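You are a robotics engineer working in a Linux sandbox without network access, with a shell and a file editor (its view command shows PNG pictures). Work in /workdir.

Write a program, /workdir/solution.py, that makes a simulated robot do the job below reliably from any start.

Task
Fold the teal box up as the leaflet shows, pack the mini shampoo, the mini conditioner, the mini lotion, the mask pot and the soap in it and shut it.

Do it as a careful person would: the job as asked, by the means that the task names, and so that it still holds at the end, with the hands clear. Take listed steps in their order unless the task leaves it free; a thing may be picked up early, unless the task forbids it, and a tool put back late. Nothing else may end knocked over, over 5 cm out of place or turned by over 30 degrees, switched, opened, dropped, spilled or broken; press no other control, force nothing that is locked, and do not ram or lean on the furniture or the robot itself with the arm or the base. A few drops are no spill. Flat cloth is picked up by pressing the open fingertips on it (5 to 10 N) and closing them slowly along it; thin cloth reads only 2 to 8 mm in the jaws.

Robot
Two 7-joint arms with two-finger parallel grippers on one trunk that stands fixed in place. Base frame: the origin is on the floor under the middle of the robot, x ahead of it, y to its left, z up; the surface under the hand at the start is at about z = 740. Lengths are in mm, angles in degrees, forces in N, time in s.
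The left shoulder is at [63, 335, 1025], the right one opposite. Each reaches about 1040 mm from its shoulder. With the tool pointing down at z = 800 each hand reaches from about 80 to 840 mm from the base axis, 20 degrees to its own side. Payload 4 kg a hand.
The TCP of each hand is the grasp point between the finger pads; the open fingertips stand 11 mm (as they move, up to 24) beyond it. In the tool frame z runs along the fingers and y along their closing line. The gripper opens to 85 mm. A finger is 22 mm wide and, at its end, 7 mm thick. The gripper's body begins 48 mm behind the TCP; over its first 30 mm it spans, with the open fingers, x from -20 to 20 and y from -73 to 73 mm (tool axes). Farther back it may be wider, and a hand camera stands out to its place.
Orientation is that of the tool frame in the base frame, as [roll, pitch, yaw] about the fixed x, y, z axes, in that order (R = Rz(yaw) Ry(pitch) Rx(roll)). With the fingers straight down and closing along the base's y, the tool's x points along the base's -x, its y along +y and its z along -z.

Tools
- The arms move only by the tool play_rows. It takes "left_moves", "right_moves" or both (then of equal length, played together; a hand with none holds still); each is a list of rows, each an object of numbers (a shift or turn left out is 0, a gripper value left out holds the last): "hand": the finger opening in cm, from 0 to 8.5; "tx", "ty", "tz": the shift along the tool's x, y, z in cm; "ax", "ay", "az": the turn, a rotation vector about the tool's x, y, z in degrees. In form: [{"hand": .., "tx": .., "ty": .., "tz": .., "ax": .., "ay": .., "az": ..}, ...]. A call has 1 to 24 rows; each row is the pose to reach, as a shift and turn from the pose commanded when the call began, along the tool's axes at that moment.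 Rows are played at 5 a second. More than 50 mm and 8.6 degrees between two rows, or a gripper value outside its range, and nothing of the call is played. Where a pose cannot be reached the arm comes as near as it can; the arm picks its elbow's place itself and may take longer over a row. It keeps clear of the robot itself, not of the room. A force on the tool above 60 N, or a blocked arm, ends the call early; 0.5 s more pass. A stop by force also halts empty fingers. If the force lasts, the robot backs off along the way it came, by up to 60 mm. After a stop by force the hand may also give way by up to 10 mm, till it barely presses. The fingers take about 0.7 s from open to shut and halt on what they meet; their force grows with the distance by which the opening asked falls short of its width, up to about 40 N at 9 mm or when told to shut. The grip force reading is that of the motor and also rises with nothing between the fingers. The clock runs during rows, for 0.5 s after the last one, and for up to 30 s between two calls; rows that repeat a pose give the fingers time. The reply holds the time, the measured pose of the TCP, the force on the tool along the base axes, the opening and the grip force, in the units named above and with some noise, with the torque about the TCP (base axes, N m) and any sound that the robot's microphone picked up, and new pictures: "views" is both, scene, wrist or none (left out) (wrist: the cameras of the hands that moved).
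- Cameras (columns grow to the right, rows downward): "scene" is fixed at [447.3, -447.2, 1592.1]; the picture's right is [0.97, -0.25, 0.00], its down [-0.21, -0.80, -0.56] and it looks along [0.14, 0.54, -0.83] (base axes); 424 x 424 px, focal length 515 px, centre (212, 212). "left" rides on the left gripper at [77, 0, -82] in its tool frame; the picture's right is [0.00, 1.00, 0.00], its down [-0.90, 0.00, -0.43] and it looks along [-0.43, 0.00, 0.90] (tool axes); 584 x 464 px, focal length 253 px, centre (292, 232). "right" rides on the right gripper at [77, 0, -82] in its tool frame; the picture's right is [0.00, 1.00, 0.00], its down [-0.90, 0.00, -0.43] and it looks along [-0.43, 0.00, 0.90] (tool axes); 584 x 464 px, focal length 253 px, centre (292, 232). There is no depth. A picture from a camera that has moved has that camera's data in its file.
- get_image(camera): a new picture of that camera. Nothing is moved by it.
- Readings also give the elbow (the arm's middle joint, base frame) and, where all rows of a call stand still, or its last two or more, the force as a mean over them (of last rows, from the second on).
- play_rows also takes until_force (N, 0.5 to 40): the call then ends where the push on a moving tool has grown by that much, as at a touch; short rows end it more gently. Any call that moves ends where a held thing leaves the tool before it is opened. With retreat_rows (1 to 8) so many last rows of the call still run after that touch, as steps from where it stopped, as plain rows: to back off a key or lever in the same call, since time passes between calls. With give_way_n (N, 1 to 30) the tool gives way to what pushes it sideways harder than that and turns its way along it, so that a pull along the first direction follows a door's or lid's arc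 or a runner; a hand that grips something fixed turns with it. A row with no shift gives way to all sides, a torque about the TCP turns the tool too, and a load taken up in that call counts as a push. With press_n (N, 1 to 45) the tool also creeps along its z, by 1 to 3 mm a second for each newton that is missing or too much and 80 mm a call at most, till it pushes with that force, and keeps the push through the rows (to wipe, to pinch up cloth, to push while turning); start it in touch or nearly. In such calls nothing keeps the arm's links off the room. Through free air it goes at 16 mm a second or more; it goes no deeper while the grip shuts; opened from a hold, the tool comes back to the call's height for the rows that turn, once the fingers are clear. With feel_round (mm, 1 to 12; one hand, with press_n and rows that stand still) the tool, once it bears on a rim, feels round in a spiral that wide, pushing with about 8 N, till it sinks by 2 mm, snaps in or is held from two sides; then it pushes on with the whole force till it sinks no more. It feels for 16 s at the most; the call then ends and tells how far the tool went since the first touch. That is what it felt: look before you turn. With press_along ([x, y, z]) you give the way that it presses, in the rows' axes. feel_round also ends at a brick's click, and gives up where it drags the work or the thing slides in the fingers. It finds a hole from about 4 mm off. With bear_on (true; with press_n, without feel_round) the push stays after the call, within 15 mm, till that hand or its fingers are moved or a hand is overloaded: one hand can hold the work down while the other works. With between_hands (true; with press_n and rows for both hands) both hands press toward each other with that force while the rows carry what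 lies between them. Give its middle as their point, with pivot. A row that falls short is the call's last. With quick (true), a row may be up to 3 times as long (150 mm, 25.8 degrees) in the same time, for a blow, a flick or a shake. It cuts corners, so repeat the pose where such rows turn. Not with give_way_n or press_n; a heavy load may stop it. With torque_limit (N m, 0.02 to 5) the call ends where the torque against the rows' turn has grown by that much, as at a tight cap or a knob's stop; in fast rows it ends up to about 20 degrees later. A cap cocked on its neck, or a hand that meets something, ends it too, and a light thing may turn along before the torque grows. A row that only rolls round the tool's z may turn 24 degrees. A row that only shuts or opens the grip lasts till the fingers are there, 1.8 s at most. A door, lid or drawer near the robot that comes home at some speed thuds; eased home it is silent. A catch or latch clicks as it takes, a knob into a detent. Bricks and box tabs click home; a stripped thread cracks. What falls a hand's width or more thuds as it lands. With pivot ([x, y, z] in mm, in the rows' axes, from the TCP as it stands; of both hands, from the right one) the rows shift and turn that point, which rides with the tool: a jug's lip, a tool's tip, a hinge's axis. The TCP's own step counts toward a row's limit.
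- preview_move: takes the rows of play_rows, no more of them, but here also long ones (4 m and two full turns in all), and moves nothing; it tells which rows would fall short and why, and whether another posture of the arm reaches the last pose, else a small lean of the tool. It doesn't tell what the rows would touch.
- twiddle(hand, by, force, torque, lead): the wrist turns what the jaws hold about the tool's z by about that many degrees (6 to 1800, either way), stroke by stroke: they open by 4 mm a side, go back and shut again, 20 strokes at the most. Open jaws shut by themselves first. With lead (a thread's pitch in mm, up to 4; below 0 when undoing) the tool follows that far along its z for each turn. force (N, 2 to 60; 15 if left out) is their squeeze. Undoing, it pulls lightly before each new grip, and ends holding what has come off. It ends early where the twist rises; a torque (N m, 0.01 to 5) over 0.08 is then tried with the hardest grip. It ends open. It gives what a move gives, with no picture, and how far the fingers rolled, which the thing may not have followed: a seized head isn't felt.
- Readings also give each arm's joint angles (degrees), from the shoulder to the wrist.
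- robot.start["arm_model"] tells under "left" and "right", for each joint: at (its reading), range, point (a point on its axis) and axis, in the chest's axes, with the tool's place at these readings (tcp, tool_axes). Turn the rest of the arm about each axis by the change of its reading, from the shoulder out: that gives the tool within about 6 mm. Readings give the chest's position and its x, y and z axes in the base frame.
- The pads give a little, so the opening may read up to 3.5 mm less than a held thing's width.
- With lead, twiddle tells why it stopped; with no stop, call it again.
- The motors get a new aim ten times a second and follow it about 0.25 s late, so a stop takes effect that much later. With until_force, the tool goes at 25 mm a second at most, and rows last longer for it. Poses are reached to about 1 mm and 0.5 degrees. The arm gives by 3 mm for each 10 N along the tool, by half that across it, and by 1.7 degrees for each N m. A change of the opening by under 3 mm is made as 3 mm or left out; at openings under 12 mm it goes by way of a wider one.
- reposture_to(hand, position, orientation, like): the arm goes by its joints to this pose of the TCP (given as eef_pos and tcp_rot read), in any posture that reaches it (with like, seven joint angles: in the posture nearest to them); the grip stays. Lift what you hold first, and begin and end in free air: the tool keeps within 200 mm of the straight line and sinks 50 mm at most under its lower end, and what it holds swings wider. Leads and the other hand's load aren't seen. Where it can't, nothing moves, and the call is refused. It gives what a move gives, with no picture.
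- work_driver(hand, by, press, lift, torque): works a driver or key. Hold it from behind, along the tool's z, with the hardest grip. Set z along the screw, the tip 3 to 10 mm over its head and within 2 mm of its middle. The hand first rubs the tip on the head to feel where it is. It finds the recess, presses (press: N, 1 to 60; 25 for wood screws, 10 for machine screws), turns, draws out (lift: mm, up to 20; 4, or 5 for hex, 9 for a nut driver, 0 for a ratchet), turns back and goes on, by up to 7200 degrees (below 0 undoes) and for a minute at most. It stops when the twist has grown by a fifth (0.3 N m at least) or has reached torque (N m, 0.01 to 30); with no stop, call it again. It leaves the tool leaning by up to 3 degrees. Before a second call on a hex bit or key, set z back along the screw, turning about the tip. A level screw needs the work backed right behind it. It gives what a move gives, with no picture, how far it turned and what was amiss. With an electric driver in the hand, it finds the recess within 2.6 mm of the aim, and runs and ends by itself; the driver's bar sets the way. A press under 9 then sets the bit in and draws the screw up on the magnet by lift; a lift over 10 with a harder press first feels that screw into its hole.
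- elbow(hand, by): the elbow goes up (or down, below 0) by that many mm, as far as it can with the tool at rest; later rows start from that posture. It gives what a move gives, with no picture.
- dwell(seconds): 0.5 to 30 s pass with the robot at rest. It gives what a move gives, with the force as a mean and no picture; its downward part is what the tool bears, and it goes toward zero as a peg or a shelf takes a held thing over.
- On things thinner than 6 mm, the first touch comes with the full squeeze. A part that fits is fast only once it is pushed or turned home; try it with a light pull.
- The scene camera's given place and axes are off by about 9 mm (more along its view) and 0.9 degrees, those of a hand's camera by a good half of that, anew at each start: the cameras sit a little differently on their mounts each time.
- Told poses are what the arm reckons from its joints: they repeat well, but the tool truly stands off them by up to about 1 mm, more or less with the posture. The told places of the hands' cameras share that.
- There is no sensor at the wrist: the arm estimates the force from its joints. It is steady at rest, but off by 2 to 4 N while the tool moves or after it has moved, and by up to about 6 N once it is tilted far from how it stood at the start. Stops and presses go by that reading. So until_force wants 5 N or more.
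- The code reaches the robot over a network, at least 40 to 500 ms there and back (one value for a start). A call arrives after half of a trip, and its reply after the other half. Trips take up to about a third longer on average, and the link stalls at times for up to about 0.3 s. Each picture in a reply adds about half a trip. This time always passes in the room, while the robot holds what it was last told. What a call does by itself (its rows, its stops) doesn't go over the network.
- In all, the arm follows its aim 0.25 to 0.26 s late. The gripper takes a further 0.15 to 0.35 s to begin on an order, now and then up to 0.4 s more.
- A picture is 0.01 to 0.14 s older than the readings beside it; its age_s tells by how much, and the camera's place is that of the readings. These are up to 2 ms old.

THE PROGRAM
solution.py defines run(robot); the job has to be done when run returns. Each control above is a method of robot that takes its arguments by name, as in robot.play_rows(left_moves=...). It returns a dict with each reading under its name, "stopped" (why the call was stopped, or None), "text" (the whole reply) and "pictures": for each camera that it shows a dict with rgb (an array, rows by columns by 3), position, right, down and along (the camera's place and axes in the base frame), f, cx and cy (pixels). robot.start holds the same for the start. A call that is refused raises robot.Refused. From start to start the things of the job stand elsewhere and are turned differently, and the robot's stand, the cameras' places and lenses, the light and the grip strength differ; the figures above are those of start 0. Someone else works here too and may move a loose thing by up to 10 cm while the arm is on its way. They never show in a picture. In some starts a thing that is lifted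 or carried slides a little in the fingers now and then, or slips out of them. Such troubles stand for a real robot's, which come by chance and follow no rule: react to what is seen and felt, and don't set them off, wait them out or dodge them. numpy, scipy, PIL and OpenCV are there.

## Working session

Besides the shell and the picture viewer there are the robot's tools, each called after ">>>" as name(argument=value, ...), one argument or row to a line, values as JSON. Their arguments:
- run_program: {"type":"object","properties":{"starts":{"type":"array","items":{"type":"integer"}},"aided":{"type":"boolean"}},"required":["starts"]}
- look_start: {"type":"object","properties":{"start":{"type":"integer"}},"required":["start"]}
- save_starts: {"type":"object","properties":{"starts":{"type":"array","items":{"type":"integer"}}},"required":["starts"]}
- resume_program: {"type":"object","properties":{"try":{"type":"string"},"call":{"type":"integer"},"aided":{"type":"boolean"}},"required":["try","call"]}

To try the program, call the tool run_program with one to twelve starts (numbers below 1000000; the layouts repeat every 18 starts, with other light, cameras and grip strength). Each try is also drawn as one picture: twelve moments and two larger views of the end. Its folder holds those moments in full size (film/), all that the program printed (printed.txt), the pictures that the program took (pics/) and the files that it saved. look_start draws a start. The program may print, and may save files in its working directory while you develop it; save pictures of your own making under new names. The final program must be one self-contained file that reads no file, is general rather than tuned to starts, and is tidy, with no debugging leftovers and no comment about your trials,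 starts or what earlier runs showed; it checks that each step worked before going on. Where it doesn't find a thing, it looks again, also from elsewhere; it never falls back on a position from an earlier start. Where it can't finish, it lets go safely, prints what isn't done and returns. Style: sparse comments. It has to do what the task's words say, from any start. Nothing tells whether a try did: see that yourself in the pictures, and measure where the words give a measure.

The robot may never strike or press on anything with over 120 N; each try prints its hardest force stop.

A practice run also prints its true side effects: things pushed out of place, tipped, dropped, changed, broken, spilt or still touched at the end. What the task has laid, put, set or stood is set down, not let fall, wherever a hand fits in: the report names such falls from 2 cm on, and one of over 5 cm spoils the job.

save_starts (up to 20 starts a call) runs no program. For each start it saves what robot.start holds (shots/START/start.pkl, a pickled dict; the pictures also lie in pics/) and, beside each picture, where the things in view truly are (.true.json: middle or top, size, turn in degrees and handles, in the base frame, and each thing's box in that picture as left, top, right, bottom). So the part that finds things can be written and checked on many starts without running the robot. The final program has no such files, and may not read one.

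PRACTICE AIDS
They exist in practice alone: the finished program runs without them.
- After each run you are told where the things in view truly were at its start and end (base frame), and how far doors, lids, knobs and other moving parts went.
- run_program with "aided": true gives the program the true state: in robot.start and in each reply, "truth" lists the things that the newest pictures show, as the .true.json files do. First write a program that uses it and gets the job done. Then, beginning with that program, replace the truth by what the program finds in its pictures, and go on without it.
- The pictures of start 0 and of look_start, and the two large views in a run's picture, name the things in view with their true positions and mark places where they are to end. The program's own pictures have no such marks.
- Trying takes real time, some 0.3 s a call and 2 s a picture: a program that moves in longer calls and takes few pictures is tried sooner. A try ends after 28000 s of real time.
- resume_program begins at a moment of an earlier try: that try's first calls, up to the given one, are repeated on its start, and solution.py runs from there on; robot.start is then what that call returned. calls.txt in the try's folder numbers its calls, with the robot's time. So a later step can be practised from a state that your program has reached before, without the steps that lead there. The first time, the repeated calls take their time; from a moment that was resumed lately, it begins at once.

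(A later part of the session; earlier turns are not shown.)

View /workdir/pics/v.png

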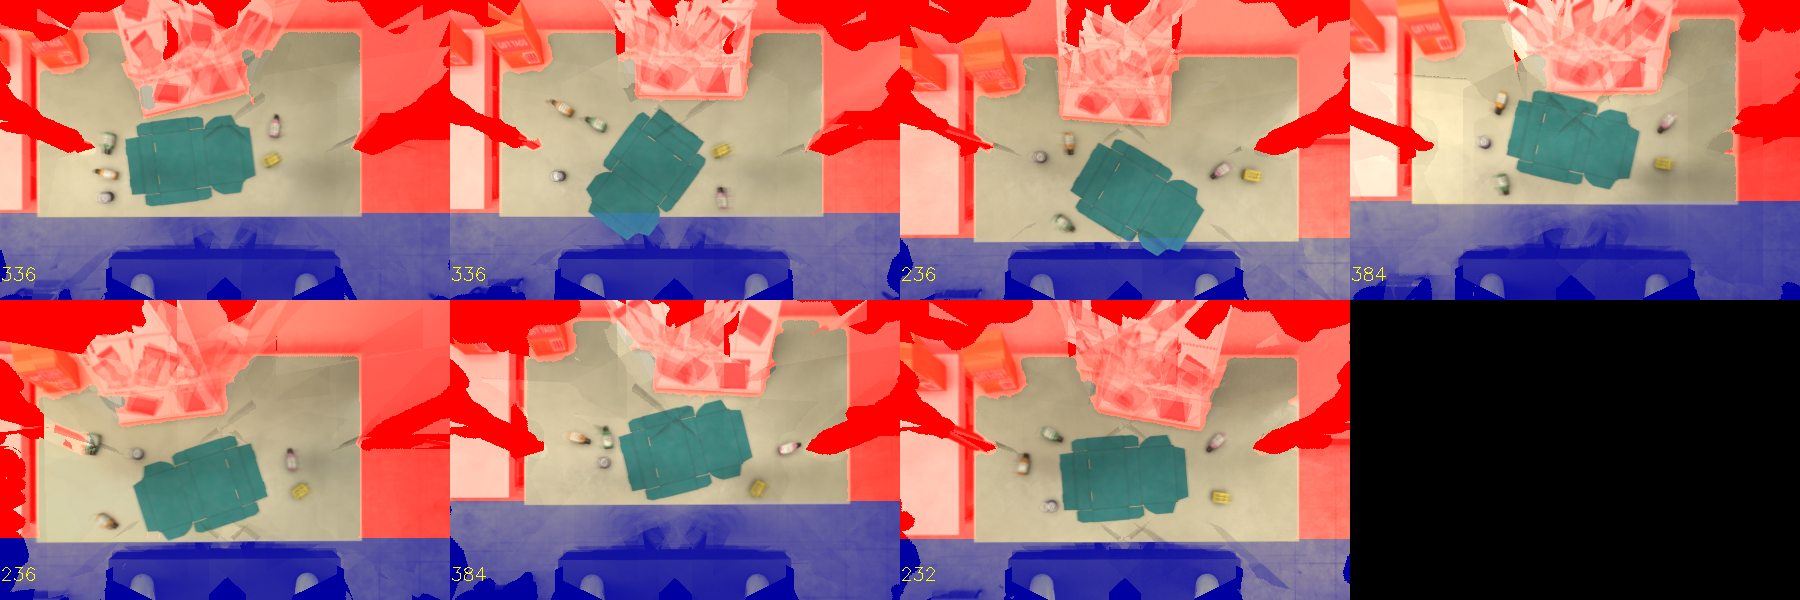

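```bash
cd /workdir/runs; for d in 039_start8 040_start8 041_start8; do echo == $d; sed -n '/^def run/,$p' $d/solution.py | head -30; cut -c1-330 $d/log.txt | grep -v "^right_\|^chest\|^left_\|^\['" | sed 's/\(lbe\|rbe\|ls\|rs\|lfe\|rfe\)=[0-9]* //g; s/box=\[\([0-9]*\).0, \([0-9]*\).0, 741.0\]/\1,\2/; s/  */ /g' | tail -42; done
```

```text
== 039_start8
def run(robot):
    rig, box = resume(robot)
    F, K = rig.left, rig.right
    crease_inner(rig, box, F, K)
    look(rig, box, "left", "right")
    raise_front(rig, box, F, K)
resume t=197 460,73,178.0,0 |l [ -1.3 -201.4 149.8] F[2. 0.4 0. ] |r [-1.4 -1.4 8.1] F[ 0.8 5.8 38.3]
pressed t=203 460,70,178.0,0 |l [ 0.1 -185.1 0.1] F[ 0.3 -23.2 1.5] |r [-2.2 0.3 8.3] F[ 1.4 8.4 38.5]
lift 8 t=204 460,70,178.0,0 iw=4 wt=4 |l [ 0.1 -184.5 7. ] F[ -0.7 -22.2 0.6]
lift 16 t=206 460,70,178.0,0 iw=9 wt=9 |l [ 0. -182.2 15.7] F[ -0.9 -20.8 2.4]
lift 24 t=206 460,70,178.0,0 iw=13 wt=12 |l [ -0.2 -180. 21.4] F[ 0.7 -21.7 4.2]
lift 32 t=208 460,70,178.0,0 iw=16 wt=15 |l [ 0.1 -177.9 26.3] F[ 0.5 -20.9 5.9]
lift 40 t=208 460,70,178.0,0 iw=19 wt=15 |l [ 0. -176. 28.5] F[ 0.9 -21.5 7.3]
lift 50 t=209 460,70,178.0,0 iw=27 wt=15 |l [ -0.1 -172.3 33.7] F[ 2. -21.4 11.4]
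lift 60 t=210 460,70,178.0,0 iw=42 wt=12 |l [ -0.1 -165.2 40. ] F[ 3.6 -16.3 12.7]
lift 70 t=211 460,70,178.0,0 iw=57 wt=8 |l [ 0.1 -156.5 44.7] F[ 4.4 -13.8 16.1]
lift 80 t=212 460,70,178.0,0 iw=70 wt=7 |l [ -0.2 -147.2 47.8] F[ 3.9 -8.9 16.4]
lift 90 t=214 460,70,178.0,0 iw=85 wt=6 |l [ 0. -136.8 49.2] F[ 4.6 -5.7 14.8]
lift 100 t=215 460,70,178.0,0 iw=97 wt=5 |l [ -0.2 -127. 48.3] F[ 3.8 -1.3 13.2]
free t=216 460,70,178.0,0 iw=66 wt=2 |l [ -0.3 -158. 41.9] F[ 1.3 -0.7 3.3]
fold 70 t=217 460,70,178.0,0 iw=58 |l [ -0.2 -166.1 37.9] F[ 2.4 -8.3 13. ]
fold 85 t=218 460,70,178.0,0 iw=74 |l [ -0.1 -154. 42.9] F[ 4.2 -9.1 19.5]
fold 100 t=219 460,70,178.0,0 iw=91 |l [ -0.2 -139.2 44.5] F[ 3.8 -2.8 21.7]
fold 115 t=220 460,70,178.0,0 iw=108 wt=1 |l [ -0.4 -124.4 42.4] F[ 4.5 0.3 20.4]
fold 130 t=221 460,70,178.0,0 iw=124 wt=6 |l [ -0.6 -115.7 31.8] F[-1.3 -2.4 3.5]
fold 145 t=222 460,70,178.0,0 fw=1 iw=136 wt=9 |l [ 0. -110.4 22.5] F[-0.4 -6.4 1. ]
dwelt t=227 460,70,178.0,0 fw=1 iw=136 wt=9 |l [ 0. -110.3 22.4] F[-0.4 -6. 0.8]
free t=230 460,70,178.0,0 iw=78 wt=1 |l [ 1. -180.4 32.4] F[0.9 1.2 0.5]
look t=230 460,70,178.0,0 iw=78 wt=1 |l [ 1.1 -183.4 32.4] F[0.9 1.2 0.5] |r [-2.5 -2.6 8.3] F[ 1.1 9. 40.2]
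pressed t=238 460,70,178.0,0 iw=94 wt=2 |l [ 0.4 -147.4 0.4] F[ 1.3 -23. 4.7] |r [-2.6 -2.8 8.3] F[ 1. 8.9 39.8]
lift 8 t=239 460,70,178.0,0 fw=7 iw=94 wt=2 |l [ 0.2 -146.5 7. ] F[ -0. -21.9 -0.3]
lift 16 t=240 460,70,178.0,0 fw=15 iw=94 wt=3 |l [ 0.3 -144.6 15.2] F[ 1.8 -22. 2.4]
lift 24 t=241 461,70,178.0,0 fw=24 iw=90 wt=3 |l [ 0.3 -141.3 24.4] F[ 4.7 -19.9 5.5]
lift 32 t=242 461,70,178.0,0 fw=32 iw=84 wt=3 |l [ 0.3 -137.4 30.9] F[ 6.1 -15.4 4.7]
lift 40 t=243 461,70,178.0,0 fw=37 iw=82 wt=3 |l [ 0.2 -134.8 35.1] F[ 4. -17.3 6.1]
lift 50 t=244 461,70,178.0,0 fw=54 iw=79 wt=2 |l [ 0.1 -122.6 37.1] F[ 1.7 -6.5 3.3]
lift 60 t=246 461,70,178.0,0 fw=62 iw=79 wt=2 |l [ 0.6 -115.8 39.5] F[ 1.1 -5.5 3.1]
lift 70 t=247 461,70,178.0,0 fw=73 iw=79 wt=2 |l [ 0.1 -105.7 39.8] F[ 2.1 -3.2 0.8]
free t=248 461,70,178.0,0 fw=39 iw=79 wt=2 |l [ -0.7 -133.7 39.1] F[ 1.3 0.5 -0.6]
fold 50 t=249 461,70,178.0,0 fw=41 iw=79 wt=2 |l [ -0.4 -132.4 38.5] F[ 4.8 -19.3 15.4]
fold 65 t=250 461,70,178.0,0 fw=69 iw=78 wt=1 |l [ 0.7 -110.3 31. ] F[ 2.6 -2.7 0.1]
fold 80 t=251 461,70,178.0,0 fw=82 iw=78 wt=1 |l [ 0.1 -97.2 32. ] F[ 1.5 -3.4 -1. ]
fold 90 t=252 461,70,178.0,0 fw=90 iw=78 wt=1 |l [ 0.1 -89.5 31.9] F[ 0.3 -4.8 0.6]
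fold 97 t=253 461,70,178.0,0 fw=93 iw=78 wt=1 |l [ 0.3 -88.1 32. ] F[ 1.6 -12.6 3.6]
free t=258 461,70,178.0,0 fw=51 iw=78 wt=1 |l [ 1.2 -134.4 31.6] F[ 2. -0.4 -1.4]
look t=258 461,70,178.0,0 fw=51 iw=78 wt=1 |l [ 2.2 -134.4 31.6] F[ 2. -0.4 -1.4] |r [-1.6 -2.2 7.9] F[ 0.8 9. 40. ]
== 040_start8
def run(robot):
    rig, box = resume(robot)
    F, K = rig.left, rig.right
    cage(rig, box, F, K)
    seat(rig, box, F)
    look(rig, box, "left", "right", "scene")
resume t=260 461,70,178.0,0 fw=51 iw=78 wt=1 |l [ 1.7 -134.8 31.8] F[ 2.2 -0.4 -1.5] |r [-1.6 -2.3 8.1] F[ 0.8 8.7 39.6]
hold t=267 460,71,178.0,0 fw=51 iw=78 wt=1 |l [ 0.6 -134.2 31.7] F[ 2.3 -0.4 -1.7] |r [-1.8 25.9 8.4] F[ 0.5 1.8 33.1]
near t=271 460,71,178.0,0 fw=51 iw=78 wt=1 |l [ -0.2 -115.1 69.4] F[-0.5 -1.3 0.7] |r [-1.8 25.8 8.4] F[ 0.5 2.2 35.1]
(45, 62, 45, 44) t=272 460,71,178.0,0 fw=51 iw=78 wt=1 |l [ 0.3 -106.5 60. ] F[-0.5 -2.5 0.4] |r [-1.8 25.8 8.4] F[ 0.6 2. 34.8]
 gap 43.5 0.0 None
(53, 52, 45, 44) t=273 460,71,178.0,0 fw=59 iw=84 wt=1 |l [ -0.1 -93.3 58.1] F[ 2.4 -2.8 1.2] |r [-1.8 25.8 8.4] F[ 0.6 1.9 34.7]
 gap 43.5 0.2 None
(60, 44, 45, 44) t=274 460,71,178.0,0 fw=64 iw=89 wt=2 |l [ -0.4 -84.7 54.2] F[ 1.6 -2.9 0.2] |r [-1.8 25.8 8.4] F[ 0.6 2.1 34.9]
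 gap 43.5 0.3 None
(75, 42, 42, 44) t=275 460,71,178.0,0 fw=73 iw=84 wt=2 |l [ 0. -73.3 57. ] F[ 1. -3.7 -0.8] |r [-1.8 25.8 8.4] F[ 0.9 2.3 34.9]
 gap 44.0 1.3 None
(87, 39, 30, 44) t=276 460,71,178.0,0 fw=85 iw=89 wt=2 |l [ -0.6 -62.3 51.3] F[-0.5 -2.3 1.1] |r [-1.8 25.8 8.4] F[ 0.8 1.8 34. ]
 gap 44.0 1.4 None
(88, 38, 20, 44) t=278 460,71,178.0,0 fw=88 iw=96 wt=3 |l [ 0.5 -58.7 47.3] F[ 1.5 -2.2 3.4] |r [-1.8 25.8 8.4] F[ 0.6 1.6 34. ]
 gap 44.0 0.6 None
STOP stopped in row 3 (left hand): the held thing left the tool; the commanded pose is now the measured one
(88, 37, 11, 41) t=280 460,71,178.0,0 fw=88 iw=105 wt=4 |l [ 0. -59.5 44.2] F[-0.9 -2.6 0.6] |r [-1.9 25.8 8.4] F[ 0.5 2. 34.8]
 gap 40.7 1.4 None
(88, 30, 0, 36) t=282 460,71,178.0,0 fw=90 iw=114 wt=10 |l [ -0.4 -59.8 36.7] F[ 3.4 -1.5 10. ] |r [-2. 25.8 8.4] F[ 0.4 1.7 34.5]
 gap 38.4 3.8 None
(88, 17, 0, 30) t=283 460,71,178.0,0 fw=90 iw=116 wt=16 |l [ -0.5 -61.9 32.9] F[ 7.3 -3. 27.1] |r [-2. 25.8 8.4] F[ 0. 1.6 34. ]
 gap 34.4 10.4 None
(88, 8, 0, 25) t=284 460,71,178.0,0 fw=90 iw=116 wt=31 |l [ -2.3 -64.4 22.4] F[ 3.5 -3.3 24.7] |r [-2. 25.8 8.4] F[ 0.1 1.3 33.7]
 gap 28.8 11.8 None
(88, 7, 0, 18) t=285 460,71,178.0,0 fw=90 iw=117 wt=38 |l [ -2.5 -66.6 18.1] F[ 3.5 0.3 17.2] |r [-2. 25.8 8.4] F[ 0.1 1.5 34.3]
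 gap 24.8 17.2 None
pinch t=287 460,71,178.0,0 fw=91 iw=122 wt=55 |l [ -2.5 -73.6 12.5] F[ 1.3 -2.5 7.3] |r [-2. 25.8 8.4] F[ 0.5 1.9 34.5]
 gap 10.4 11.3 None
dwelt t=290 460,71,178.0,0 fw=90 iw=121 wt=59 |l [ -2.4 -74.1 12.1] F[-0. -2.5 5.9] |r [-2. 25.8 8.4] F[ 0.5 1.8 34.6]
open t=291 460,71,178.0,0 fw=89 iw=114 wt=43 |l [ 0.1 -72.7 11.6] F[1.3 0.4 0.6] |r [-2. 25.7 8.4] F[ 0.5 1.7 34.6]
up t=292 460,71,178.0,0 fw=51 iw=79 wt=29 |l [ 0.1 -73.4 81.4] F[-0.9 2.4 -1.2] |r [-2. 25.7 8.4] F[ 0.5 1.8 34.7]
touch t=295 460,71,178.0,0 fw=51 iw=84 wt=30 |l [ 0.4 -72.9 60.8] F[0.6 1.2 0.2]
seat t=297 460,71,178.0,0 fw=52 iw=91 wt=32 |l [ -1. -70.9 53. ] F[ 9. -3.5 41.8]
look t=298 460,71,178.0,0 fw=51 iw=79 wt=30 |l [ 0.2 -72.9 71.3] F[-1.3 1.3 -1.4] |r [-2.1 25.7 8.4] F[ 0.5 1.3 34.4]
== 041_start8
def run(robot):
    rig, box = resume(robot)
    F, K = rig.left, rig.right
    out = box.way(0, -1)
    F.shift(out * 25 + UP * 10, step=8); F.shift(out * 40); F.sync(); state("free", rig, box)
    raise_front(rig, box, F, K)
    cage(rig, box, F, K)
    seat(rig, box, F)
    look(rig, box, "left", "right", "scene")
lift 60 t=235 460,70,178.0,0 fw=64 iw=52 |l [ -0.1 -114.4 38.9] F[ 1.4 -3.6 1.2]
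lift 70 t=236 461,70,178.0,0 fw=74 iw=52 |l [ -0.2 -105.2 39.2] F[ 2.4 -3.7 0.6]
free t=238 461,70,178.0,0 fw=34 iw=52 |l [ -0.7 -144.5 38.6] F[ 1.9 1.2 -1.8]
fold -120 t=240 461,70,178.0,0 fw=56 iw=52 |l [ 0.2 -121.8 32.3] F[ 1.9 -4.6 2.2]
fold -105 t=241 461,70,178.0,0 fw=73 iw=52 |l [ -0.3 -106. 32.6] F[ 3.3 -4.9 2.1]
fold -95 t=242 461,70,178.0,0 fw=83 iw=52 |l [ 0. -96.4 32.3] F[ 3.7 -3.9 1.1]
fold -90 t=243 461,70,178.0,0 fw=88 iw=52 |l [ 0.1 -91.4 31.8] F[ 1.7 -4.6 0.4]
free t=248 461,70,178.0,0 fw=48 iw=52 |l [ -0. -144.6 32.2] F[2.1 1. 1. ]
look t=248 461,70,178.0,0 fw=48 iw=52 wt=2 |l [ 1. -144.6 32.2] F[2.1 1. 1. ] |r [-1.6 -2.3 8.1] F[ 0.8 8.8 40.1]
hold t=256 460,71,178.0,0 fw=47 iw=52 wt=2 |l [ 0.1 -143.7 31.7] F[ 0.9 0.6 -0.3] |r [-1.8 25.6 8.4] F[ 0.8 3.5 32.8]
near t=259 460,71,178.0,0 fw=47 iw=52 wt=2 |l [ -0. -139.6 71.6] F[ 1.9 1. -0.6] |r [-1.8 25.6 8.4] F[ 0.7 3.4 34.2]
near t=260 460,71,178.0,0 fw=52 iw=56 wt=2 |l [ -0.4 -118.4 67.7] F[ 1.3 -0.1 0.5] |r [-1.8 25.5 8.4] F[ 0.9 3.9 34.4]
(45, 62, 45, 44) t=262 460,71,178.0,0 fw=55 iw=70 wt=4 |l [ 0.1 -105.7 60. ] F[ 0.4 -1. 3. ] |r [-1.8 25.6 8.4] F[ 0.9 3.6 34.2]
 gap 44.0 0.8 None
(53, 52, 45, 44) t=262 460,71,178.0,0 fw=63 iw=74 wt=4 |l [ -0.2 -93.6 57.8] F[-1.1 -0.6 2.7] |r [-1.8 25.5 8.4] F[ 0.9 3.6 34.3]
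 gap 44.0 1.3 None
(60, 44, 45, 44) t=264 460,71,178.0,0 fw=69 iw=79 wt=5 |l [ -0. -84.5 54.8] F[-0.3 -2.3 3.3] |r [-1.8 25.5 8.4] F[ 0.8 3.6 34.1]
 gap 44.0 0.7 None
(75, 42, 42, 44) t=264 460,71,178.0,0 fw=79 iw=74 wt=5 |l [ 0.5 -72.5 56.6] F[-0.5 -2.7 1.4] |r [-1.8 25.5 8.4] F[ 0.8 4. 35. ]
 gap 43.5 0.4 None
(87, 39, 30, 44) t=266 460,71,178.0,0 fw=90 iw=80 wt=6 |l [ 0.6 -61.5 51.3] F[ 0.1 -1.3 3. ] |r [-1.8 25.6 8.4] F[ 0.9 3.5 33.6]
 gap 44.0 1.2 None
(88, 38, 20, 44) t=267 460,71,178.0,0 fw=90 iw=88 wt=8 |l [ 0.5 -58.6 47.8] F[ 1.9 -1.1 0.9] |r [-1.8 25.5 8.4] F[ 0.8 3.4 33.7]
 gap 44.0 0.5 None
(88, 37, 11, 41) t=268 460,71,178.0,0 fw=91 iw=97 wt=9 |l [ 0.2 -58.7 44.5] F[4.3 0.8 6.1] |r [-1.8 25.5 8.4] F[ 0.4 3.3 33.7]
 gap 41.6 1.1 None
(88, 30, 0, 36) t=269 460,71,178.0,0 fw=91 iw=103 wt=11 |l [ -0.1 -58.9 42.1] F[ 6.4 -1.1 21. ] |r [-1.8 25.5 8.4] F[ 0.4 3.4 33.7]
 gap 39.2 7.7 None
(88, 17, 0, 30) t=270 460,71,178.0,0 fw=91 iw=108 wt=15 |l [ -0.1 -60.6 37.3] F[ 9.7 -2.7 38.4] |r [-1.9 25.5 8.4] F[ 0.1 3.4 33.6]
 gap 36.4 18.6 None
(88, 8, 0, 25) t=272 460,71,178.0,0 fw=91 iw=110 wt=25 |l [ -0.3 -62.6 30.2] F[10.4 -3.8 42.4] |r [-1.9 25.5 8.4] F[-0.1 3.1 33.2]
 gap 32.3 15.4 None
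(88, 7, 0, 18) t=273 460,71,178.0,0 fw=89 iw=112 wt=36 |l [ -1. -65.9 23.5] F[ 7.6 -0.6 31.1] |r [-2. 25.5 8.4] F[ 0.1 3. 33.6]
 gap 26.7 17.1 None
pinch t=275 460,71,178.0,0 fw=90 iw=116 wt=49 |l [ -1.1 -70. 18.2] F[ 3. 1.7 18.9] |r [-2. 25.5 8.4] F[ 0.3 3.2 33.8]
 gap 18.3 13.4 None
dwelt t=277 460,71,178.0,0 fw=90 iw=120 wt=59 |l [ -1.1 -74.1 14. ] F[ 0.9 -2.4 12.6] |r [-2. 25.5 8.4] F[ 0.4 3.3 33.9]
open t=279 460,71,178.0,0 fw=89 iw=110 wt=47 |l [ -0.3 -72.5 12.3] F[-1.6 1.3 2.1] |r [-2.1 25.5 8.4] F[ 0.6 3.5 34.3]
up t=280 460,71,178.0,0 fw=52 iw=70 wt=29 |l [ 0.4 -73.2 81.8] F[-0.2 -0.5 -1.6] |r [-2.1 25.4 8.4] F[ 0.4 3.3 34.1]
touch t=282 460,71,178.0,0 fw=52 iw=81 wt=33 |l [ 0. -72.1 60.2] F[-0.5 -0.9 -0.2]
seat t=285 460,71,178.0,0 fw=52 iw=88 wt=34 |l [ -0.9 -71.2 53.3] F[ 9.1 -4.2 42.3]
look t=285 460,71,178.0,0 fw=52 iw=70 wt=29 |l [ -0.2 -73.3 71.8] F[0.9 0.6 0.4] |r [-2.1 25.4 8.4] F[-0. 3.1 34.7]
```

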